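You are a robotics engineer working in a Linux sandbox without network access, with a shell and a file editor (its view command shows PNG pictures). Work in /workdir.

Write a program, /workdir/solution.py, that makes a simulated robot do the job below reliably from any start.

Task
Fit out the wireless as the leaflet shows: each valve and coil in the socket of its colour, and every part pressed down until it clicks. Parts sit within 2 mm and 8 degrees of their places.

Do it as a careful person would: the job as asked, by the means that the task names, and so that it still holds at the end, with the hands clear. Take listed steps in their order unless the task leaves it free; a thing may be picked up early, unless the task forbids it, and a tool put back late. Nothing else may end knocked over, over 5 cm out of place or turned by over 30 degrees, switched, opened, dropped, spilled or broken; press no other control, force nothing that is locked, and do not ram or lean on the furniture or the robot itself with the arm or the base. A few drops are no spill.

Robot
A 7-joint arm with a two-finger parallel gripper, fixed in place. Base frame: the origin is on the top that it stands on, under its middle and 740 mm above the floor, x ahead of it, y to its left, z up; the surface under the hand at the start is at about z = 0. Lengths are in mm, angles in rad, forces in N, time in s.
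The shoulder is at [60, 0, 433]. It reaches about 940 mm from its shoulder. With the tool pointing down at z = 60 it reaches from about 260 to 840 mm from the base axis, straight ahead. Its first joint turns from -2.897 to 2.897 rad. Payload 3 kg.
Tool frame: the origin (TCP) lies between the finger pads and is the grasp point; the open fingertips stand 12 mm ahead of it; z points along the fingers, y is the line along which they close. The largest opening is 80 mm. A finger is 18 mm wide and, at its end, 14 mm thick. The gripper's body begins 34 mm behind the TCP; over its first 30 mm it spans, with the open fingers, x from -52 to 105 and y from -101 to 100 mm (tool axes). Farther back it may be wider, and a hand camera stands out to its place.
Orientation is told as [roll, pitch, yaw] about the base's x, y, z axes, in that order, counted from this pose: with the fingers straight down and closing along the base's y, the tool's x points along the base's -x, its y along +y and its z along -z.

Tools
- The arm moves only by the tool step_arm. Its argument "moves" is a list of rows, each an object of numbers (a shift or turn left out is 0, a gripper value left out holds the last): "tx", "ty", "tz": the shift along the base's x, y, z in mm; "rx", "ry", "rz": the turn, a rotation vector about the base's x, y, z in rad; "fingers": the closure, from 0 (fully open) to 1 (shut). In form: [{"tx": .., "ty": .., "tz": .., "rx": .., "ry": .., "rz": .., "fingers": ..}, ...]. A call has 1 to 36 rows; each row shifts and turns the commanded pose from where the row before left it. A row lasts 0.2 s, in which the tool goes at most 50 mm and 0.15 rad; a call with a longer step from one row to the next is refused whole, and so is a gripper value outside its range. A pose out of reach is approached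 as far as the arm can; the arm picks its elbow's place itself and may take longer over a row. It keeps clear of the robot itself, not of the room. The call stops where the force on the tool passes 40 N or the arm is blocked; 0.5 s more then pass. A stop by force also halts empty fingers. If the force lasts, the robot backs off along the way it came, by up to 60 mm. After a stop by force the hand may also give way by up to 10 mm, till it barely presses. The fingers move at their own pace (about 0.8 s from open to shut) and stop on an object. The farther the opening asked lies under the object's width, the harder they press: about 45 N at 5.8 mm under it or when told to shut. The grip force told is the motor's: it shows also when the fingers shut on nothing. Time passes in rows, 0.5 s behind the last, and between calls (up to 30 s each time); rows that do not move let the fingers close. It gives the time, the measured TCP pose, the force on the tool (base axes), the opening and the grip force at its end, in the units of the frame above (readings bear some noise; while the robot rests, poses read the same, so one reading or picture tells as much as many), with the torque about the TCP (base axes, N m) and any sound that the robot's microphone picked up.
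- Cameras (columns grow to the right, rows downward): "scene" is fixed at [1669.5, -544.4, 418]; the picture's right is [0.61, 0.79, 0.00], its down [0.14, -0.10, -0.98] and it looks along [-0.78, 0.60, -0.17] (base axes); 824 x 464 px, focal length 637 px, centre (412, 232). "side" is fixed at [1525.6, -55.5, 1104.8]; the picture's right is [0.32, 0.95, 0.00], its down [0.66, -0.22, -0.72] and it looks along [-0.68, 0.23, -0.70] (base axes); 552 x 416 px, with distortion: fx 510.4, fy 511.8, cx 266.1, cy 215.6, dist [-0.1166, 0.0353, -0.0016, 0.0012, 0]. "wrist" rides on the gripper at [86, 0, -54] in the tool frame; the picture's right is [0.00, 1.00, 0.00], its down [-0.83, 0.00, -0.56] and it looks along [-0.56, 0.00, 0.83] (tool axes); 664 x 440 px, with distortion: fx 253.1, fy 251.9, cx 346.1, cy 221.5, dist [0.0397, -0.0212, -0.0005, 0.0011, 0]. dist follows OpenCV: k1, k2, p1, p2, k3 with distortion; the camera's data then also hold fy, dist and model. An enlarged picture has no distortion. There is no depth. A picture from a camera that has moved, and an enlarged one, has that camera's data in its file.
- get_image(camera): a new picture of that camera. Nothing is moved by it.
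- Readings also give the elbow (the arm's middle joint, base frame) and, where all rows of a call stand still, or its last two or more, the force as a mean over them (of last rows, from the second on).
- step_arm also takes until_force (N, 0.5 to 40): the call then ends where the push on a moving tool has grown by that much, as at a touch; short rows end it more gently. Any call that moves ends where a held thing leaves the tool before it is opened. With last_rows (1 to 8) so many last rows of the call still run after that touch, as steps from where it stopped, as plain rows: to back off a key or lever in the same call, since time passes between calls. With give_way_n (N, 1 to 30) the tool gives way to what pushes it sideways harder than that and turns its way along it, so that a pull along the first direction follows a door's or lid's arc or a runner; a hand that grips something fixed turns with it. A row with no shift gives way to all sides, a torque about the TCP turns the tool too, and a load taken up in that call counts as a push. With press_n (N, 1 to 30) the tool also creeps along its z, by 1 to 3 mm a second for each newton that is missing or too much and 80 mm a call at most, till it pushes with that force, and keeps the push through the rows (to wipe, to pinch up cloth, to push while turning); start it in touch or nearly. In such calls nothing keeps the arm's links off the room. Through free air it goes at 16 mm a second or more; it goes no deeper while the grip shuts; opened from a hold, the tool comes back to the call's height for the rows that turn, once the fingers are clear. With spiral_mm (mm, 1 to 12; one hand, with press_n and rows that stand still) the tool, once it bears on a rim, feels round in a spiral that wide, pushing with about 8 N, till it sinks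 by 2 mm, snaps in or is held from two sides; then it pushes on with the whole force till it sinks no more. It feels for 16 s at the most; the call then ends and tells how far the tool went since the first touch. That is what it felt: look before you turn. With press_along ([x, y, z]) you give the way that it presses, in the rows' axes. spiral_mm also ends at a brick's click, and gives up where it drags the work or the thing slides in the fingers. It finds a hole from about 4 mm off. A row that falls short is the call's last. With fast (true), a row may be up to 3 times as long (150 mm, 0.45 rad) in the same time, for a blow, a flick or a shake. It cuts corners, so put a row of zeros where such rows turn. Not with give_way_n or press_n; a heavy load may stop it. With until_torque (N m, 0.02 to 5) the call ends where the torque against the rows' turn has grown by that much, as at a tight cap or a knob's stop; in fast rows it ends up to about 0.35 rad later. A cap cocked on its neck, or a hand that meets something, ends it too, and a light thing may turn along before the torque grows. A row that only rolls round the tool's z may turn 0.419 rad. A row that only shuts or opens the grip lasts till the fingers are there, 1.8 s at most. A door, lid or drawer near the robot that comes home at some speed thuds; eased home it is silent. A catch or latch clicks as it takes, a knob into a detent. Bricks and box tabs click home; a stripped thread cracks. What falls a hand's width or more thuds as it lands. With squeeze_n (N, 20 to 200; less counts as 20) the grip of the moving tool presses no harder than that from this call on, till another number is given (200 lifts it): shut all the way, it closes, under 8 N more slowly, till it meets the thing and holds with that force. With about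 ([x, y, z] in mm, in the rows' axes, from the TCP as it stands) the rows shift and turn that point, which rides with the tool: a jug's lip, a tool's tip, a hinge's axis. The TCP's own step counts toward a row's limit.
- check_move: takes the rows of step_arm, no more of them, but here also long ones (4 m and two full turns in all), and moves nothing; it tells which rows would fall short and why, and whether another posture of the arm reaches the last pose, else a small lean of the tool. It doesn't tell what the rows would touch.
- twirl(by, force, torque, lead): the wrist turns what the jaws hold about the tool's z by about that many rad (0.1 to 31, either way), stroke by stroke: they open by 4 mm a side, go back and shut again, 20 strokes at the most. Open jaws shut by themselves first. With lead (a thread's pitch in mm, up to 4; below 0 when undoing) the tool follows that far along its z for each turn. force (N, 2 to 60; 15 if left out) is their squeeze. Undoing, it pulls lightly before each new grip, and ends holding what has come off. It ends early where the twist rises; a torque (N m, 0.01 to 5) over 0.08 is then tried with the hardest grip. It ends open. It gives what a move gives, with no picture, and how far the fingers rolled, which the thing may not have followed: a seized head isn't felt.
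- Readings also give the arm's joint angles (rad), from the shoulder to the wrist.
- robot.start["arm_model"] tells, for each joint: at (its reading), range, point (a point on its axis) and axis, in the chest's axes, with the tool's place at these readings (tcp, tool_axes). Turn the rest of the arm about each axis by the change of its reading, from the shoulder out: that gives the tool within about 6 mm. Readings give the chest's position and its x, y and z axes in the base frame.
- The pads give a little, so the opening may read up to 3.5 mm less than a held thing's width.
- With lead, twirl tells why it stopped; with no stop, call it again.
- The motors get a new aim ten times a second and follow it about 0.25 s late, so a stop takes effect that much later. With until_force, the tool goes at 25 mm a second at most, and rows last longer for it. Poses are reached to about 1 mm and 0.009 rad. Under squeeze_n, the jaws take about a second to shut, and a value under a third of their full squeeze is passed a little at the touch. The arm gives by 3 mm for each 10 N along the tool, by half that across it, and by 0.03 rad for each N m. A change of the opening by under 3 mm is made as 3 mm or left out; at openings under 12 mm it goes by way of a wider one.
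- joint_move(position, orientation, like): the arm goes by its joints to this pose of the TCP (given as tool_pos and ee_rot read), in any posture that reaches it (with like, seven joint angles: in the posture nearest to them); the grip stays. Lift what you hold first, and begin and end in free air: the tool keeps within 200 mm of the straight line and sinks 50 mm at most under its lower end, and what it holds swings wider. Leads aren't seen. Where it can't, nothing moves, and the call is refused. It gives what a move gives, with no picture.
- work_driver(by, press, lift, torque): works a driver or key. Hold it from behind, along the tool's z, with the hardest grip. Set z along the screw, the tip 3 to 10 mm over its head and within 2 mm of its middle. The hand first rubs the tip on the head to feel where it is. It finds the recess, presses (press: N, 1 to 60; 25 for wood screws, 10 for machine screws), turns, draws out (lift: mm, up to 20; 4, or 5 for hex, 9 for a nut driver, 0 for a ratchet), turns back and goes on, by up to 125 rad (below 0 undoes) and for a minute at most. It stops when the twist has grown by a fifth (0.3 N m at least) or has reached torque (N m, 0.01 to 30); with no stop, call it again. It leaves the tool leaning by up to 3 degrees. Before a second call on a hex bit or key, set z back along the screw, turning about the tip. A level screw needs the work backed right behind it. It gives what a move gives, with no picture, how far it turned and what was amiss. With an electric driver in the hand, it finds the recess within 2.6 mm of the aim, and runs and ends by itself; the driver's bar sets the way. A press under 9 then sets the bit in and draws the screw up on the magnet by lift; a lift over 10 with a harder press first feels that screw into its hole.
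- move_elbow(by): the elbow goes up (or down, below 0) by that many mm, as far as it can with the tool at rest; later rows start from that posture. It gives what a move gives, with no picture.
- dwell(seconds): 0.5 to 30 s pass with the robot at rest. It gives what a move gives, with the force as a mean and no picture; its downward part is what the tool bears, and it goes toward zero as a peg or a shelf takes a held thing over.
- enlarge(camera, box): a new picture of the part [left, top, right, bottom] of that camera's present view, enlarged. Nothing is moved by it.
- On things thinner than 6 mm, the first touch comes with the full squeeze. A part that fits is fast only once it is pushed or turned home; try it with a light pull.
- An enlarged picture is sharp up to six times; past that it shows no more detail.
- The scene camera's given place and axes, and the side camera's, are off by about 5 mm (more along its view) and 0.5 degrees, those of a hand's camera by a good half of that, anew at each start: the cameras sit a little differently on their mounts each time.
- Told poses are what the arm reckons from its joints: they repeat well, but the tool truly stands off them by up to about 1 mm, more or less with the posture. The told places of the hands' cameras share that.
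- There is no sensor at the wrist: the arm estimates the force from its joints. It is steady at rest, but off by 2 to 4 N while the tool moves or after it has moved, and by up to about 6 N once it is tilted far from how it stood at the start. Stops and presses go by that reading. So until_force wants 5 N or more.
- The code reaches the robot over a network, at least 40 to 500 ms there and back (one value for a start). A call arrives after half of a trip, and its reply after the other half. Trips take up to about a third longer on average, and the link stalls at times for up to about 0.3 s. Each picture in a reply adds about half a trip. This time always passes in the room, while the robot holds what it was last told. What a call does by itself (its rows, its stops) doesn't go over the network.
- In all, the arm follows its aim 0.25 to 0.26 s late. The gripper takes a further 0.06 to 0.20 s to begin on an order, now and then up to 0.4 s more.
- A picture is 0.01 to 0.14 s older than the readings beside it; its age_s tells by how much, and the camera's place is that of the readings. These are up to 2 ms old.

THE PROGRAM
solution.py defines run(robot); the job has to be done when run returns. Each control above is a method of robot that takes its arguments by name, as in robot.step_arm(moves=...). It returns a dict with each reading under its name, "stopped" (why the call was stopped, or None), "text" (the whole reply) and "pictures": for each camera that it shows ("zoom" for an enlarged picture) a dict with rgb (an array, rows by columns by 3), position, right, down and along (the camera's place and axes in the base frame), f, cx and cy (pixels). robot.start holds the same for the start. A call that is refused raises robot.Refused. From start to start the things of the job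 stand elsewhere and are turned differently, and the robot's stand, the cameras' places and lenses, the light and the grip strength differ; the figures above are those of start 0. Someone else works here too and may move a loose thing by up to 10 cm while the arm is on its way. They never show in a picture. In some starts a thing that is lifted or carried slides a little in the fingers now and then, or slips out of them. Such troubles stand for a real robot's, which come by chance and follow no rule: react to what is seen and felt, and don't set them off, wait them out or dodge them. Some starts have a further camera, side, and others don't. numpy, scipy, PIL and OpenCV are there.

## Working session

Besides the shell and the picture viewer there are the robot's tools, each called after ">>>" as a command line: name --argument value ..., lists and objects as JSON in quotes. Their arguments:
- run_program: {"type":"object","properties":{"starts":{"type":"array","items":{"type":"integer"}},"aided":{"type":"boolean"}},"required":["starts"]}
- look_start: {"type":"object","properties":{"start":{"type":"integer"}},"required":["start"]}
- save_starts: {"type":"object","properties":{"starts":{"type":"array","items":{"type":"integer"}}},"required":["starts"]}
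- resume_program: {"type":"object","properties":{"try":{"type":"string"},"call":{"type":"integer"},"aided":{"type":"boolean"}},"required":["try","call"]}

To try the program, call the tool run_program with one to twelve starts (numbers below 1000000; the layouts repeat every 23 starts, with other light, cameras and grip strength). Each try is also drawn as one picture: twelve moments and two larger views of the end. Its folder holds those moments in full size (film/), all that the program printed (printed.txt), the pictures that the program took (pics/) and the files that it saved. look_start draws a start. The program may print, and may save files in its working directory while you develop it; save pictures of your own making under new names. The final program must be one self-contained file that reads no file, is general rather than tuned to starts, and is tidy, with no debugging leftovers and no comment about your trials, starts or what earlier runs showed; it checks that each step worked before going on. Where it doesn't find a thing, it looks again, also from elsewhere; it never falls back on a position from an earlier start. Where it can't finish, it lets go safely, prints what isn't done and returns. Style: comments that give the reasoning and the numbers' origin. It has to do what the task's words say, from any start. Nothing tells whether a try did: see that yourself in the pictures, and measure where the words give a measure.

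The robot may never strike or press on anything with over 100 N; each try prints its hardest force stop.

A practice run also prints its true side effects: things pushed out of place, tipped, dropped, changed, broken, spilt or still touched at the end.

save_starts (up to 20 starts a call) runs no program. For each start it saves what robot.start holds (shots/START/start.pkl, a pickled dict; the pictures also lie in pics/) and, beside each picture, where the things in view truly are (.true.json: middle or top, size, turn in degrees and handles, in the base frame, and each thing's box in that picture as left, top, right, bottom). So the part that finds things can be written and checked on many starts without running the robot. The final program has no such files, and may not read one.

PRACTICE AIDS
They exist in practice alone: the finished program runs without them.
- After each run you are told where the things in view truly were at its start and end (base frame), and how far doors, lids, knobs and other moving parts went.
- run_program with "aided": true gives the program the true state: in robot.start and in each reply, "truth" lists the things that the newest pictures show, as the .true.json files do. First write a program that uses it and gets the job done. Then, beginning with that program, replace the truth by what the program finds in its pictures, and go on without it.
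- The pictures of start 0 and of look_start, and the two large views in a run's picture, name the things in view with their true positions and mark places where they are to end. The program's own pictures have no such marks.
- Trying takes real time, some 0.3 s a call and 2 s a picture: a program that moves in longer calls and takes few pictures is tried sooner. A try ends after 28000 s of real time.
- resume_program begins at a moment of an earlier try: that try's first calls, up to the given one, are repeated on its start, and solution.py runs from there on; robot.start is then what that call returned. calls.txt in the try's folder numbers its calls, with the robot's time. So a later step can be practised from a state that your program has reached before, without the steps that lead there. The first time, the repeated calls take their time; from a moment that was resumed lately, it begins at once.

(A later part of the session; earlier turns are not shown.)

```bash
cd /workdir; cat src/a_head* src/b_arm* src/c_shapes* src/d_motion*
```

```text
"""Fit out the wireless as its leaflet shows.

The program finds the case and the loose parts with the wrist camera, fits a
model of each part to the pictures, and plans every pick and set-down against
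a model of the hand, the arm and the table.  Lengths are in mm, angles in rad.
Poses are 4x4 matrices, in the base frame unless their name says otherwise.
"""
import contextlib
import functools
import itertools

import cv2
import numpy as np
from scipy import ndimage
from scipy.optimize import least_squares
from scipy.spatial.transform import Rotation

DEG = np.pi / 180
UP = np.array([0.0, 0.0, 1.0])


# --------------------------------------------------------------------------
# Rigid motions
# --------------------------------------------------------------------------

def turn(axis, angle):
    """Rotation matrices about axis 0, 1 or 2; angle may be an array."""
    angle = np.asarray(angle, float)
    i, j = (axis + 1) % 3, (axis + 2) % 3
    R = np.zeros(angle.shape + (3, 3))
    R[..., axis, axis] = 1
    R[..., i, i] = R[..., j, j] = np.cos(angle)
    R[..., j, i] = np.sin(angle)
    R[..., i, j] = -np.sin(angle)
    return R


def pose(R=np.eye(3), p=(0, 0, 0)):
    R, p = np.asarray(R, float), np.asarray(p, float)
    T = np.zeros(np.broadcast_shapes(R.shape[:-2], p.shape[:-1]) + (4, 4))
    T[..., :3, :3], T[..., :3, 3], T[..., 3, 3] = R, p, 1
    return T


def inv(T):
    R = np.swapaxes(T[..., :3, :3], -1, -2)
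    return pose(R, -np.einsum('...ij,...j->...i', R, T[..., :3, 3]))


def carry(T, points):
    """The points (n, 3) or the point (3,) moved by each of the poses T."""
    points = np.asarray(points, float)
    if points.ndim == 1:
        return T[..., :3, :3] @ points + T[..., :3, 3]
    return points @ np.swapaxes(T[..., :3, :3], -1, -2) + T[..., None, :3, 3]


def shifted(T, by):
    return pose(T[..., :3, :3], T[..., :3, 3] + by)


def small_motion(x):
    """The pose for a shift x[:3] and a rotation vector x[3:6]."""
    return pose(Rotation.from_rotvec(x[..., 3:6]).as_matrix(), x[..., :3])


def difference(A, B):
    """Shift and rotation vector that take pose A to pose B."""
    return B[:3, 3] - A[:3, 3], Rotation.from_matrix(B[:3, :3] @ A[:3, :3].T).as_rotvec()


def unit(v):
    return v / np.maximum(np.linalg.norm(v, axis=-1, keepdims=True), 1e-9)


def frame_along(z):
    """Rotations whose z axis is z and whose y axis is level."""
    z = unit(np.asarray(z, float))
    return turn(2, np.arctan2(z[..., 1], z[..., 0])) @ turn(1, np.arccos(np.clip(z[..., 2], -1, 1)))


def grid(*axes):
    """All combinations of the values given, one column for each axis."""
    return np.stack(np.meshgrid(*axes, indexing='ij'), -1).reshape(-1, len(axes)).astype(float)


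def spaced(low, high, step):
    """From low to high inclusive, at most step apart."""
    return np.linspace(low, high, int(np.ceil(abs(high - low) / step)) + 1)


# --------------------------------------------------------------------------
# The arm: link lengths as robot.start["arm_model"] gives them, at zero readings
# --------------------------------------------------------------------------

SHOULDER = np.array([60.0, 0.0, 433.0])
UPPER_ARM = np.array([82.5, 0.0, 316.0])
FOREARM = np.array([-82.5, 0.0, 384.0])
WRIST_TO_TCP = np.array([-88.0, 0.0, 207.0])
JOINT_LOW = np.array([-2.862, -1.727, -2.862, 0.105, -2.862, -0.575, -3.647])
JOINT_HIGH = np.array([2.862, 1.727, 2.862, 3.036, 2.862, 3.124, 2.076])
FINGERS_DOWN = np.diag([-1.0, 1.0, -1.0])


def links(q):
    """Poses of the upper arm, the elbow, the forearm, the wrist and the tool."""
    q = np.moveaxis(np.asarray(q, float), -1, 0)
    R3 = turn(2, q[0]) @ turn(1, q[1]) @ turn(2, q[2])
    R4 = R3 @ turn(1, q[3])
    R5 = R4 @ turn(2, q[4])
    R6 = R5 @ turn(1, q[5])
    elbow = SHOULDER + R3 @ UPPER_ARM
    wrist = elbow + R4 @ FOREARM
    return (pose(R3, SHOULDER), pose(R4, elbow), pose(R5, wrist), pose(R6, wrist),
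            pose(R6 @ turn(2, q[6]), wrist + R6 @ WRIST_TO_TCP))


def postures(T, step=0.06):
    """Joint angles that reach the tool poses T (n, 4, 4), and the index of each one's pose.

    The last joint is stepped through its range; the other six then follow in
    closed form, since the first three axes meet and so do the fifth and sixth.
    """
    which, q7 = grid(np.arange(len(T)), np.arange(JOINT_LOW[6] + 0.1, JOINT_HIGH[6] - 0.1, step)).T
    which = which.astype(int)
    R6 = T[which, :3, :3] @ turn(2, -q7)
    v = np.einsum('nji,nj->ni', R6, SHOULDER - T[which, :3, 3]) + WRIST_TO_TCP
    a, b = np.linalg.norm(UPPER_ARM), np.linalg.norm(FOREARM)
    bend = np.arctan2(UPPER_ARM[0], UPPER_ARM[2]) - np.arctan2(FOREARM[0], FOREARM[2])
    found = []
    with np.errstate(invalid='ignore', divide='ignore'):
        q4 = bend + np.arccos(((v ** 2).sum(1) - a * a - b * b) / (2 * a * b))
        m = -FOREARM - turn(1, -q4) @ UPPER_ARM
        for wrist_side in (1, -1):
            q6 = -np.arctan2(v[:, 0], v[:, 2]) + wrist_side * np.arccos(m[:, 2] / np.hypot(v[:, 0], v[:, 2]))
            w = np.einsum('nij,nj->ni', turn(1, q6), v)
            q5 = np.arctan2(0, m[:, 0]) - np.arctan2(w[:, 1], w[:, 0])
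            R3 = R6 @ turn(1, -q6) @ turn(2, -q5) @ turn(1, -q4)
            for s in (1, -1):
                q = np.stack([np.arctan2(s * R3[:, 1, 2], s * R3[:, 0, 2]), s * np.arccos(R3[:, 2, 2]),
                              np.arctan2(s * R3[:, 2, 1], -s * R3[:, 2, 0]), q4, q5, q6, q7], 1)
                q = (q - JOINT_LOW) % (2 * np.pi) + JOINT_LOW
                good = (q < JOINT_HIGH).all(1)
                found.append((q[good], which[good]))
    return np.concatenate([f[0] for f in found]), np.concatenate([f[1] for f in found])


def jacobian(q):
    """Tool speed (m and rad) for each joint's speed, for postures (n, 7)."""
    upper, elbow, fore, wrist, tool = links(q)
    axes = np.stack([np.broadcast_to(UP, (len(q), 3)), turn(2, q[:, 0])[:, :, 1], upper[:, :3, 2], elbow[:, :3, 1],
                     fore[:, :3, 2], wrist[:, :3, 1], tool[:, :3, 2]], 1)
    points = np.stack([T[:, :3, 3] for T in (upper, upper, upper, elbow, fore, wrist, tool)], 1)
    return np.swapaxes(np.concatenate([np.cross(axes, points[:, -1:] - points) / 1000, axes], 2), 1, 2)


def follow(q, T):
    """The postures that the arm comes to from q (n, 7) by short straight moves to T; NaN where it can't."""
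    q = q.copy()
    for _ in range(12):
        now = links(q)[-1]
        error = np.concatenate([(T[..., :3, 3] - now[:, :3, 3]) / 1000, Rotation.from_matrix(
            T[..., :3, :3] @ np.swapaxes(now[:, :3, :3], 1, 2)).as_rotvec()], 1)
        J = jacobian(q)
        step = np.swapaxes(J, 1, 2) @ np.linalg.solve(J @ np.swapaxes(J, 1, 2) + 1e-4 * np.eye(6), error[..., None])
        q += step[..., 0] / np.maximum(1, np.abs(step).max(1) / 0.2)
    q[np.abs(error).max(1) > 1e-3] = np.nan
    return q


def awkwardness(q):
    """A cost for postures near a joint's end, or with the elbow swung out."""
    room = np.minimum(q - JOINT_LOW, JOINT_HIGH - q)
    cramped = (np.maximum(0, 0.45 - room) ** 2).sum(1) * 25
    upper = turn(2, q[:, 0]) @ turn(1, q[:, 1]) @ turn(2, q[:, 2])
    out = upper @ UPPER_ARM
    reach = unit(out + upper @ turn(1, q[:, 3]) @ FOREARM.T)
    out = unit(out - reach * (out * reach).sum(1, keepdims=True))
    swing = np.arccos(np.clip((out * unit(UP - reach * reach[:, 2:])).sum(1), -1, 1))
    return cramped + swing ** 2 + 0.1 * q[:, 2] ** 2 + np.where(room.min(1) < 0.1, np.inf, 0)


def clumsiness(q):
    """A cost for postures near a singularity, where straight moves go wrong."""
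    agility = np.linalg.svd(jacobian(q) * np.array([1, 1, 1, 0.3, 0.3, 0.3])[:, None], compute_uv=False)[:, -1]
    return np.where(agility < 0.025, np.inf, 40 * np.maximum(0, 0.08 - agility))

# --------------------------------------------------------------------------
# Shapes.  All sizes were read off enlarged, calibrated wrist pictures.
# --------------------------------------------------------------------------

def box_distance(points, low, high):
    x, y, z = [np.abs(points[..., k] - (low[k] + high[k]) / 2) - (high[k] - low[k]) / 2 for k in range(3)]
    return np.sqrt(x.clip(0) ** 2 + y.clip(0) ** 2 + z.clip(0) ** 2) + np.minimum(np.maximum(np.maximum(x, y), z), 0)


def post_distance(points, x, y, radius, top):
    side, above = np.hypot(points[..., 0] - x, points[..., 1] - y) - radius, points[..., 2] - top
    return np.hypot(np.maximum(side, 0), np.maximum(above, 0)) + np.minimum(np.maximum(side, above), 0)


def box_faces(low, high, step):
    """Points on a box's faces, with their normals."""
    points, normals = [], []
    for axis, (sign, end) in itertools.product(range(3), ((-1, low), (1, high))):
        face = grid(*[[end[k]] if k == axis else spaced(low[k], high[k], step) for k in range(3)])
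        points.append(face)
        normals.append(np.tile(sign * np.eye(3)[axis], (len(face), 1)))
    return np.concatenate(points), np.concatenate(normals)


def box_points(low, high, step):
    return np.unique(box_faces(low, high, step)[0], axis=0)


def ring(radius, z, count):
    a = np.arange(count) * 2 * np.pi / count
    return np.stack([radius * np.cos(a), radius * np.sin(a), np.full(count, float(z))], 1)


PIN_LENGTH, PIN_RADIUS = 11.0, 2.0
PIN_PROFILE = [(-11, 0, 'pin'), (-11, 1, 'pin'), (-9, 2, 'pin'), (0, 2, 'pin')]
FOUR_PINS, TWO_PINS, NO_PINS = ring(8, 0, 4), ring(9.5, 0, 2), np.zeros((0, 3))
# The base hides the pins from the camera until the fingers are tilted by 25 degrees.
PINS_IN_VIEW = ((25, 35, 50, 70), (1.5, 0, 0, 2))
ANY_TILT = ((-80, -20, 10, 50, 80), (4, 1, 0, 0, 3))


class Shape:
    """A turned body with pins and bars; z runs up its axis from the face that it seats on.

    profile lists (z, radius, colour of the stretch that follows), from the axis at the
    bottom round to the axis at the top.  key is its most telling colour and the height of that.
    grips lists the heights where the pads may take it.  seating gives the tilts of the fingers from its
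    axis (degrees) at which it may be seated, with a cost for each.
    """

    def __init__(self, profile, key=None, pins=NO_PINS, bars=(), grips=(), seating=PINS_IN_VIEW):
        self.profile, self.key, self.pins, self.bars = profile, key, pins, bars
        self.grips, self.seating = grips, seating
        self.z, self.r = np.array([p[:2] for p in profile], float).T
        self.top = max([self.z.max()] + [high[2] for _, high in bars])
        self.bottom = -PIN_LENGTH if len(pins) else 0.0
        self.middle = np.array([0, 0, (self.top + self.bottom) / 2])
        self.pieces = [(self, np.zeros(3))]
        self.hides_spin = len(pins) > 0 and not bars      # only the pins tell how it is turned
        self.points, self.normals, self.colours = self.surface(4.0)
        tips = [pins + [0, 0, z] for z in (-PIN_LENGTH, -PIN_LENGTH / 2)]
        self.hull = np.concatenate([self.surface(7.0)[0]] + tips + ([wire_points(7.0)] if bars else []))
        self.reach = np.linalg.norm(self.hull - self.middle, axis=1).max()
        # Distances from the turned body, tabulated over (z, radius) in cells of 0.25 mm.
        solid = np.zeros((640, 240), np.uint8)
        outline = np.stack([self.r, self.z + 32], 1)
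        cv2.fillPoly(solid, [np.round(outline * 4).astype(np.int32)], 1)
        self.table = (ndimage.distance_transform_edt(1 - solid) - ndimage.distance_transform_edt(solid)
                      + np.where(solid, 1.0, 0.0)) / 4

    def surface(self, step):
        """Points about step apart on the body and the bars, with normals and colour names."""
        points, normals, colours = [], [], []
        for (z0, r0, colour), (z1, r1, _) in zip(self.profile, self.profile[1:]):
            length = np.hypot(z1 - z0, r1 - r0)
            rows = max(1, round(length / step))
            for t in (np.arange(rows) + 0.5) / rows if step < 5 else np.arange(rows) / rows:
                r = r0 + t * (r1 - r0)
                count = max(1, round(2 * np.pi * r / step * (min(1, length / step) if step < 5 else 1)))
                points.append(ring(r, z0 + t * (z1 - z0), count))
                normals.append(ring((z1 - z0) / length, (r0 - r1) / length, count))
                colours += [colour] * count
        for low, high in self.bars:
            inset = 2 * (step < 5)
            p, n = box_faces(np.add(low, inset), np.subtract(high, inset), step)
            points.append(p + inset * n)
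            normals.append(n)
            colours += ['beech'] * len(p)
        return np.concatenate(points), np.concatenate(normals), np.array(colours)

    def distance(self, points, pins=True, wires=True):
        """Signed distance from points, given in the shape's frame."""
        z, r = (points[..., 2] + 32) * 4, np.hypot(points[..., 0], points[..., 1]) * 4
        i, j = np.clip(z, 0, 639), np.minimum(r, 239)
        d = self.table[(i + 0.5).astype(int), (j + 0.5).astype(int)]
        beyond = np.hypot(z - i, r - j) / 4
        d = np.where(beyond > 0, np.hypot(d, beyond), d)
        for pin in self.pins if pins else ():
            along = points[..., 2] - np.clip(points[..., 2], PIN_RADIUS - PIN_LENGTH, 0)
            d = np.minimum(d, np.sqrt((points[..., 0] - pin[0]) ** 2 + (points[..., 1] - pin[1]) ** 2 + along ** 2)
                           - PIN_RADIUS)
        for low, high in self.bars:
            d = np.minimum(d, box_distance(points, low, high))
        if self.bars and wires:
            half = WIRES[0] / np.sqrt(2) + 1
            d = np.minimum(d, box_distance((points - [0, 0, CROSS]) @ turn(1, 45 * DEG),
                                           (-half, -1, -half), (half, 1, half)))
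        return d

    def width(self, height):
        """How wide the shape is between pads that are centred at this height."""
        radii = np.interp(height + np.array([-7, 0, 7]), self.z, self.r)
        return 2 * max([radii.max()] + [high[1] for _, high in self.bars])


# The aerial's bars cross at this height; three square turns of wire have these half diagonals.
CROSS, WIRES = 88.0, (40.0, 33.0, 26.0)


def wire_points(step):
    t = spaced(0, 1, step / (WIRES[0] * np.sqrt(2)))
    return np.concatenate([np.stack([sx * WIRES[0] * t, 0 * t, CROSS + sz * WIRES[0] * (1 - t)], 1)
                           for sx in (-1, 1) for sz in (-1, 1)])


def valve(colour, radius, top):
    return Shape([(0, 0, 'brown'), (0, 16, 'brown'), (20, 16, 'brown'), (20, 15, colour), (32, radius, colour),
                  (top - 25, radius, colour), (top - 15, 11.8, 'black'), (top - 5, 11.5, 'black'),
                  (top - 1, 7, 'black'), (top, 0, None)], (colour, top / 2 + 3), FOUR_PINS,
                 grips=[10] + list(spaced(36, top - 27, 4)))


def coil(colour, top):
    return Shape([(0, 0, 'brown'), (0, 16, 'brown'), (20, 16, 'brown'), (20, 19, 'brown'), (24, 19, 'brown'),
                  (24, 18, colour), (top - 4, 18, 'brown'), (top - 4, 19, 'brown'), (top, 19, 'brown'), (top, 0, None)],
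                 (colour, top / 2 + 10), TWO_PINS, grips=[10] + list(spaced(34, top - 14, 4)) + [top - 3])
< truncated lines 324-426 >
...ts(8), hand_points(24)

# Balls that cover the arm: (index into links(), centre in that link's frame, radius).
ARM_BALLS = ([(3, (-88, 0, z), 52) for z in (40, 0, -35)] + [(3, (-40, 0, 0), 55), (3, (0, -12, 0), 58)]
             + [(2, (0, 72, 0), 60), (2, (0, 70, -60), 52), (2, (0, 55, -125), 50), (2, (0, 20, -190), 66),
                (2, (0, 0, -260), 66), (1, (-50, -20, 70), 75), (1, (0, 40, 0), 72), (1, (0, -40, 0), 72)])


class World:
    """What stands where: the case on its board, and the parts.  All that is under the level counts as solid."""

    def __init__(self, case, parts=(), level=0.0):
        self.case, self.board, self.parts, self.level = case, case @ inv(CASE_ON_BOARD), dict(parts), level

    def without(self, *names):
        return World(self.case, {n: T for n, T in self.parts.items() if n not in names})

    def with_part(self, name, T):
        return World(self.case, {**self.parts, name: T})

    def seat(self, name):
        return self.case @ pose(p=SEATS[name])

    def solids(self):
        """Each thing as (its frame, a box round it in that frame, its distance function)."""
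        def box(corners):
            return corners, lambda p: box_distance(p, *corners)

        def post(x, y, r, top):
            return ((x - r, y - r, 0), (x + r, y + r, top)), lambda p: post_distance(p, x, y, r, top)

        def rack(corners):
            return corners, lambda p: np.maximum(box_distance(p, *corners), -hole_distance(p))

        def leaflet(p):
            front = (LEAFLET_BOX[0][1] - p[:, 1]) * np.cos(LEAFLET_LEAN) + p[:, 2] * np.sin(LEAFLET_LEAN)
            return np.maximum(box_distance(p, *LEAFLET_BOX), front)

        on_case = [box(CASE_BOX), post(*SPINDLE, 3, SPINDLE_TOP)] + [post(*s[:3], SOCKET_TOP) for s in SOCKETS.values()]
        solids = ([(self.board,) + solid for solid in [rack(c) for c in RACK_BOXES] + [(LEAFLET_BOX, leaflet)]]
                  + [(self.case,) + solid for solid in on_case]
                  + [(np.eye(4),) + solid for solid in [box(STAND_BOX)] + [post(*p) for p in ROBOT_POSTS]]
                  + [(T, (SHAPES[n].hull.min(0) - 1, SHAPES[n].hull.max(0) + 1), SHAPES[n].distance)
                     for n, T in self.parts.items()] + [(self.board,) + box(BOARD_BOX)])
        corners = [carry(T, grid(*np.transpose(bounds))) for T, bounds, _ in solids]
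        return [(inv(T), c.min(0), c.max(0), measure) for (T, _, measure), c in zip(solids, corners)]

    def distance(self, points, floor=True, within=40.0):
        """Distance of points (..., 3) from the nearest thing; exact only up to `within`."""
        flat = points.reshape(-1, 3)
        x, y, z = np.ascontiguousarray(flat.T, np.float32)
        d = np.minimum(z - self.level, within) if floor else np.full(len(z), within, np.float32)
        span = np.array([(c.min(initial=np.inf) - within, c.max(initial=-np.inf) + within) for c in (x, y, z)])
        for to_local, low, high, measure in self.solids if floor else self.solids[:-1]:
            if (low < span[:, 1]).all() and (high > span[:, 0]).all():
                low, high = (low - within).tolist(), (high + within).tolist()
                near = np.flatnonzero((z < high[2]) & (x > low[0]) & (x < high[0]) & (y > low[1]) & (y < high[1]))
                d[near] = np.minimum(d[near], measure(carry(to_local, flat[near])))
        return d.reshape(points.shape[:-1])

    def gap(self, T, points, **options):
        """The least distance of the points from anything, for each of the poses T."""
        return self.distance(carry(T, points), **options).min(-1)

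    def arm_gap(self, q, held=NO_PINS):
        """The least distance of the arm from anything, and of the hand from the arm, for postures (n, 7)."""
        frames = links(q)
        centres = np.stack([carry(frames[k], c) for k, c, _ in ARM_BALLS], 1)
        radii = np.array([r for _, _, r in ARM_BALLS])
        gap = (self.distance(centres, within=120.0) - radii).min(1)
        hand = carry(frames[-1], np.concatenate([HAND_COARSE[HAND_COARSE[:, 2] > -103][::2], held]))
        own = np.linalg.norm(hand[:, :, None] - centres[:, None, 7:10], axis=-1) - radii[7:10]
        return np.minimum(gap, own.min((1, 2)) + 10)


# --------------------------------------------------------------------------
# Moving
# --------------------------------------------------------------------------

class Setback(Exception):
    """A step didn't work; the job goes on from a fresh look."""


class Dropped(Setback):
    """The part has left the fingers."""


FULL_OPENING = 80.0
ARM_MARGIN = 12.0
FREE_AIR = 26.0         # joint moves begin and end at least this far from everything


def reach(world, tools, near=None, margin=ARM_MARGIN):
    """For each tool pose, the cost of the handiest free posture (infinite if there is none), and that posture."""
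    costs, best = np.full(len(tools), np.inf), np.zeros((len(tools), 7))
    q, which = postures(tools, 0.12)
    cost = awkwardness(q) + (0 if near is None else 0.25 * np.linalg.norm(q - near, axis=1))
    order = np.lexsort((cost, which))
    order = order[cost[order] < 8]
    rank = np.arange(len(order)) - np.searchsorted(which[order], which[order])
    for k in (0, 2, 5, 9, 14):
        trial = order[(rank == k) & (cost[order] < costs[which[order]] - 0.3)]
        if len(trial):
            total = cost[trial] + clumsiness(q[trial]) + np.where(world.arm_gap(q[trial]) > margin, 0, np.inf)
            better = total < costs[which[trial]]
            costs[which[trial[better]]], best[which[trial[better]]] = total[better], q[trial[better]]
    return costs, best


class Arm:
    """The robot's calls, with the commanded pose and what the hand holds kept track of."""

    def __init__(self, robot):
        self.robot = robot
        self.clicked = False
        self.held = None          # the name of the part in the fingers
        self.in_hand = None       # its pose in the tool frame
        self.grip_width = None
        self.note(robot.start)
        self.aim = self.tool
        self.lag = np.zeros(6)    # by how much the commanded pose has lately led the measured one

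    def note(self, reply):
        self.reply = reply
        self.tool = pose(Rotation.from_euler('xyz', reply['ee_rot']).as_matrix() @ FINGERS_DOWN, reply['tool_pos'])
        self.q = np.array(reply['joint angles'], float)
        self.force = np.array(reply['wrist_force'], float)
        self.opening = reply['gripper_width']
        self.listen(reply)

    def listen(self, reply):
        self.clicked |= any(sound in str(reply.get('heard')) for sound in ('snap', 'click'))

    def check_hold(self):
        """The fingers are told to shut, so they close further as soon as the part slides or goes."""
        if self.held and (self.opening < self.grip_width - 2 or self.reply['grip_force'] < 8):
            self.fingers(0)
            self.grip_width = self.opening
            if self.opening < 2.5:
                name, self.held = self.held, None
                raise Dropped(f'the {name} left the fingers')

    def line(self, T, step=30.0, **options):
        """Go straight to T at step mm a row; tell whether the call was stopped on the way."""
        shift, twist = difference(self.aim, T)
        count = int(max(1, np.ceil(np.linalg.norm(shift) / step), np.ceil(np.linalg.norm(twist) / 0.03)))
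        count = min(count, 36)
        row = dict(zip(('tx', 'ty', 'tz', 'rx', 'ry', 'rz'), (np.r_[shift, twist] / count).tolist()))
        start = self.aim
        self.note(self.robot.step_arm(moves=[row] * count, **options))
        stopped = bool(self.reply['stopped'])
        self.aim = T
        if stopped:
            # A touch leaves the commanded pose on the line, as far along as the tool got.
            part = (self.tool[:3, 3] - start[:3, 3]) @ shift / max(shift @ shift, 1e-9)
            self.aim = pose(Rotation.from_rotvec(np.clip(part, 0, 1) * twist).as_matrix() @ start[:3, :3],
                            start[:3, 3] + part * shift)
        if np.linalg.norm(self.aim[:3, 3] - self.tool[:3, 3]) > 4 and np.linalg.norm(self.force) < 6:
            self.aim, stopped = self.tool, True      # the rows fell short
        self.check_hold()
        return stopped

    def steer(self, T, **options):
        """Like line, but allowing for the joints' friction, which leaves the tool up to 1 mm off its aim."""
        stopped = self.line(pose(Rotation.from_rotvec(self.lag[3:]).as_matrix() @ T[:3, :3], T[:3, 3] + self.lag[:3]),
                            **options)
        if not stopped:
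            self.lag += 0.6 * (np.concatenate(difference(self.tool, self.aim)) - self.lag)
        return stopped

    def fingers(self, opening, **options):
        self.note(self.robot.step_arm(moves=[{'fingers': float(np.clip(1 - opening / FULL_OPENING, 0, 1))}], **options))

    def moving_points(self, body=HAND_COARSE):
        """The hand with what it holds, in the tool frame."""
        load = [carry(self.in_hand, SHAPES[self.held].hull)] if self.held else []
        return np.concatenate([body, finger_points(self.opening)[::3]] + load)

    def route(self, world, goal):
        """Postures that lead to the goal clear of everything, or None.

        The joints go evenly from here to there, corrected so that the tool keeps to a low arch:
        what it carries stays over the table and has not far to fall.
        """
        points = self.moving_points()
        load = carry(self.in_hand, SHAPES[self.held].hull[::8]) if self.held else NO_PINS

        def gaps(q):
            return np.minimum(world.gap(links(q)[-1], points), world.arm_gap(q, load))

        def arch(a, b, lift):
            t = np.linspace(0, 1, int(np.abs(b - a).max() / 0.7) + 2 + (lift > 0) * 2)[:, None]
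            q = a + t * (b - a)
            ends = links(np.stack([a, b]))[-1][:, :3, 3]
            want = ends[0] + t * (ends[1] - ends[0]) + lift * np.sqrt(np.sin(np.pi * t).clip(0)) * UP
            # Go round the robot's own column rather than past it.
            out = want[:, :2] - SHOULDER[:2]
            radii = np.linalg.norm(ends[:, :2] - SHOULDER[:2], axis=1)
            least = np.minimum(380, radii[0] + t * (radii[1] - radii[0]) + 0.25 * np.linalg.norm(ends[1] - ends[0]) * np.sin(np.pi * t))
            want[:, :2] = SHOULDER[:2] + unit(out) * np.maximum(np.linalg.norm(out, axis=1, keepdims=True), least)
            for _ in range(15):
                J = jacobian(q)[:, :3] * np.sqrt(np.clip(np.minimum(q - JOINT_LOW, JOINT_HIGH - q), 0, 0.5))[:, None]
                error = (want - links(q)[-1][:, :3, 3]) / 1000
                move = (np.swapaxes(J, 1, 2) @ np.linalg.solve(J @ np.swapaxes(J, 1, 2) + 2e-3 * np.eye(3),
                                                               error[..., None]))[..., 0]
                move *= np.sqrt(np.clip(np.minimum(q - JOINT_LOW, JOINT_HIGH - q), 0, 0.5))
                q[1:-1] = np.clip(q + move.clip(-0.15, 0.15), JOINT_LOW + 0.1, JOINT_HIGH - 0.1)[1:-1]
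            return q

        def clear(path):
            fine = np.concatenate([np.linspace(a, b, int(np.abs(b - a).max() / 0.05) + 3)[:-1]
                                   for a, b in zip(path, path[1:])] + [path[-1:]])
            gap = gaps(fine)
            # The ends may be nearer to things than the 20 mm that is kept on the way.
            return (gap > min(20, gap[0] - 1, gap[-1] - 1)).all() and np.abs(np.diff(path, axis=0)).max() < 1.1

        for lift in (0, 50, 110, 180, 260):
            path = arch(self.q, goal, lift)
            if clear(path):
                return path
        draw = np.random.default_rng(0)
        for _ in range(60):
            via = np.clip((self.q + goal) / 2 + draw.normal(0, 0.6, 7), JOINT_LOW + 0.2, JOINT_HIGH - 0.2)
            if gaps(via[None])[0] > 30:
                path = np.concatenate([arch(self.q, via, 40), arch(via, goal, 40)[1:]])
                if clear(path):
                    return path
        return None

    def travel(self, world, goal):
        """Go through free air to the posture goal."""
        path = self.route(world, goal)
        if path is None:
            raise Setback('no free way for the arm')
        self.lag = np.zeros(6)
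        for q in path[1:]:
            T = links(q)[-1]
            try:
                self.note(self.robot.joint_move(
                    position=T[:3, 3].tolist(), like=q.tolist(),
                    orientation=Rotation.from_matrix(T[:3, :3] @ FINGERS_DOWN).as_euler('xyz').tolist()))
            except self.robot.Refused as refusal:
                dev_note('refused', self.q, q, self.tool[:3, 3], T[:3, 3], T[:3, 2], path=path)  #DEV
                raise Setback(f'a move was refused ({refusal})') from None
            arrived = np.linalg.norm(T[:3, 3] - self.tool[:3, 3]) < 5
            self.aim = T if arrived else self.tool
            self.check_hold()
            if not arrived:
                raise Setback(f'a move was stopped ({self.reply["stopped"]})')

    def way_out(self, world, T, q):
        """The nearest pose in free air that a straight move from T leads to, and the posture there."""
        points, options = self.moving_points(), []
        lengths = np.arange(0, 250, 8.0)
        outward = unit((T[:3, 3] - SHOULDER) * [1, 1, 0])
        for k, way in enumerate((UP, unit(2 * UP - T[:3, 2]), unit(UP - T[:3, 2]), -T[:3, 2], unit(2 * UP + outward))):
            path = shifted(T, lengths[:, None] * way)
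            gap = world.gap(path, points)
            there = follow(np.tile(q, (len(path), 1)), path)
            gap[~np.minimum.accumulate(((there > JOINT_LOW) & (there < JOINT_HIGH)).all(1))] = -np.inf
            if np.isfinite(gap[0]):
                # Beside the robot's own column there may be no more room however high the hand goes.
                end = np.argmax(gap > min(FREE_AIR, gap.max() - 1))
                squeeze = np.maximum(min(gap[0], 4) - gap[:end + 1].min(), 0)
                options.append((squeeze + 0.5 * k + 0.3 * max(FREE_AIR - gap[end], 0), path[end], there[end]))
        if not options:
            raise Setback('no straight way out')
        return min(options, key=lambda option: option[0])[1:]

    def come(self, world, T, q):
        """Go to the pose T among things, with the posture q: through free air first, then feeling its way."""
        outside, posture = self.way_out(world, T, q)
        self.travel(world, posture)
        if np.linalg.norm(outside[:3, 3] - T[:3, 3]) > 1 and self.line(T, until_force=10):
            self.line(outside)
            raise Setback('the hand met something on its way in')

    def rise(self, world):
        """Get out into free air."""
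        outside = self.way_out(world, self.aim, self.q)[0]
        if np.linalg.norm(outside[:3, 3] - self.aim[:3, 3]) > 1:
            self.line(outside, step=10 if self.held else 20)
```

```bash
cd /workdir; sed -n 135,245p src/c_shapes.py
```

```text
    return Shape([(0, 0, 'brown'), (0, 16, 'brown'), (20, 16, 'brown'), (20, 19, 'brown'), (24, 19, 'brown'),
                  (24, 18, colour), (top - 4, 18, 'brown'), (top - 4, 19, 'brown'), (top, 19, 'brown'), (top, 0, None)],
                 (colour, top / 2 + 10), TWO_PINS, grips=[10] + list(spaced(34, top - 14, 4)) + [top - 3])


SHAPES = {
    'grey valve': valve('grey', 16, 68),
    'gold valve': valve('gold', 19, 82),
    'red valve': valve('red', 19, 82),
    'green coil': coil('green', 58),
    'blue coil': coil('blue', 70),
    'can': Shape([(0, 0, 'dark'), (0, 23, 'metal'), (0, 25.5, 'metal'), (90, 25.5, 'metal'), (93, 23.5, 'metal'),
                  (93, 0, None)], ('metal', 46), grips=spaced(40, 80, 8), seating=ANY_TILT),
    'aerial': Shape([(0, 0, 'brown'), (0, 16, 'brown'), (20, 16, 'brown'), (20, 0, None)], ('brown', 10), TWO_PINS,
                    bars=[((-3.8, -3.8, 20), (3.8, 3.8, 135)), ((-45, -3, CROSS - 4), (45, 3, CROSS + 4))],
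                    grips=(10, 33, 37, 112, 124), seating=((-90, -20, 0, 30, 90), (5, 1, 0, 0, 3))),
    'knob': Shape([(0, 0, 'cream'), (0, 27, 'cream'), (4, 27, 'cream'), (4, 13.3, 'brown'), (23.5, 13.7, 'brown'),
                   (27, 11, 'brown'), (27, 0, None)], ('brown', 20), grips=(14, 17, 20),
                  seating=((-40, -10, 10, 50, 80), (6, 2, 0, 0, 3))),
}

# The leaflet's steps 2 to 7; the parts of one step may go in either order.
STEPS = (('grey valve',), ('can',), ('gold valve', 'red valve'), ('aerial',), ('green coil', 'blue coil'), ('knob',))

# The work board's frame: origin on the table under the board's middle, x along the rack,
# y from the rack to the case.  The case's frame has the same axes, under the case's middle.
BOARD_TOP, RACK_TOP, PANEL_TOP, SOCKET_TOP, SPINDLE_TOP = 10.0, 24.0, 68.0, 80.0, 82.0
CASE_ON_BOARD = pose(p=(0, 65, 0))
CASE_BOX = ((-140, -80, BOARD_TOP), (140, 80, PANEL_TOP))
NAME_PLATE = ((-52, -80.5, 28), (52, -79, 50))
TABLE_BOX = ((-600, -425, -30), (600, 372, 0))
BOARD_BOX = ((-310, -165, 0), (310, 165, BOARD_TOP))
RACK_BOXES = (((-190, -127.5, 0), (190, -82.5, RACK_TOP)), ((220, -42.5, 0), (270, 2.5, RACK_TOP)))
RACK_HOLES = [(x, -105) for x in (-160, -80, 0, 80, 160)] + [(245, -20)]
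LEAFLET_BOX = ((160, 168, 0), (580, 362, 266))
LEAFLET_LEAN = 20 * DEG
# Each socket's place on the case, its radius and its colour.
SOCKETS = {'grey valve': (-98, 38, 22, 'grey'), 'gold valve': (-28, 38, 20, 'gold'), 'red valve': (38, 38, 20, 'red'),
           'aerial': (105, 38, 20, 'cream'), 'green coil': (-98, -40, 20, 'green'), 'blue coil': (-28, -40, 20, 'blue')}
SPINDLE = (70, -40)
SEATS = {name: (x, y, SOCKET_TOP) for name, (x, y, _, _) in SOCKETS.items()}
SEATS.update({'can': (-98, 38, PANEL_TOP), 'knob': SPINDLE + (PANEL_TOP,)})
# The robot's stand in the base frame, and its foot, its column and the pole behind it (x, y, radius, top).
STAND_BOX = ((-195, -142, 68), (150, 214, 101))
ROBOT_POSTS = ((0, 30, 135, 70), (50, 0, 110, 520), (-140, 165, 55, 2000))


class Landmarks:
    """Shapes at fixed places, which are fitted to a picture as one."""

    def __init__(self, pieces):
        self.pieces = [(shape, np.array(place, float)) for shape, place in pieces]


def hole(radius):
    return Shape([(0, radius + 1, 'top'), (0, radius, 'dark'), (0, 0, None)])


def stud(radius, height, bevel):
    return Shape([(-height, 0, 'foot'), (-height, radius, 'side'), (-bevel, radius, 'bevel'),
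                  (0, radius - bevel, 'top'), (0, 0, None)])


PIN_HOLE = hole(2.15)
CASE_MARKS = Landmarks([(stud(radius, SOCKET_TOP - PANEL_TOP, 1), (x, y, SOCKET_TOP))
                        for x, y, radius, _ in SOCKETS.values()]
                       + [(PIN_HOLE, pin + SEATS[name]) for name in SOCKETS for pin in SHAPES[name].pins]
                       + [(stud(3, SPINDLE_TOP - PANEL_TOP, 0.5), SPINDLE + (SPINDLE_TOP,))])
RACK_MARKS = Landmarks([(hole(12), (x, y - CASE_ON_BOARD[1, 3], RACK_TOP)) for x, y in RACK_HOLES])


def hole_distance(points):
    """Distance of points in the board's frame from the nearest of the rack's holes, below 0 inside one."""
    return np.sqrt(np.min([(points[..., 0] - x) ** 2 + (points[..., 1] - y) ** 2 for x, y in RACK_HOLES], 0)) - 12


@functools.cache
def one_finger():
    """Points on a shut finger in the tool frame: the pad, the slanting shank and the root."""
    tip = box_points((-9, 0, -6), (9, 14, 12), 4.7)
    tip[:, 2] -= np.where((tip[:, 2] > 11) & (np.abs(tip[:, 0]) > 8), 2.5, 0)
    shank = box_points((-10, 8, -22), (10, 15, -6), 6)
    shank[:, 1] += (-6 - shank[:, 2]) * 0.65
    return np.concatenate([tip, shank, box_points((-10.5, 12, -34), (10.5, 26, -22), 7)])


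def finger_points(opening):
    one = one_finger() + [0, opening / 2, 0]
    return np.concatenate([one, one * [1, -1, 1]])


def hand_points(step):
    """Points on the gripper's body, the camera on its stalk, the block opposite and the flange."""
    body = box_points((-1, -102, -102), (1, 102, -34), np.minimum(step, 11) * 1.0)
    body = np.concatenate([body[np.abs(body[:, 0]) > 0.5], grid((-0.5, 0, 0.5), spaced(-102, 102, step), [-34]),
                           grid((-0.5, 0, 0.5), (-102, 102), spaced(-102, -34, step))])
    body[:, 0] *= np.interp(-body[:, 2], (34, 42, 80), (18, 22, 31))
    camera = box_points((-13, -13, -13), (13, 13, 13), step) @ turn(1, -34 * DEG).T + [92.5, 0, -64]
    stalk = box_points((0, -5, -5), (56, 5, 5), step) @ turn(1, -22 * DEG).T + [30, 0, -93]
    flange = [ring(45, z, int(290 / step)) for z in spaced(-155, -106, 2 * step)]
    return np.concatenate([body, camera, stalk, box_points((-52, -17, -84), (-30, 17, -44), step),
                           box_points((-38, -90, -142), (38, -44, -106), 2 * step),
                           box_points((-12, 44, -127), (12, 103, -102), 2 * step)] + flange)


HAND_FINE, HAND_COARSE = hand_points(8), hand_points(24)

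# Balls that cover the arm: (index into links(), centre in that link's frame, radius).
ARM_BALLS = ([(3, (-88, 0, z), 52) for z in (40, 0, -35)] + [(3, (-40, 0, 0), 55), (3, (0, -12, 0), 58)]
             + [(2, (0, 72, 0), 60), (2, (0, 70, -60), 52), (2, (0, 55, -125), 50), (2, (0, 20, -190), 66),
                (2, (0, 0, -260), 66), (1, (-50, -20, 70), 75), (1, (0, 40, 0), 72), (1, (0, -40, 0), 72)])
```

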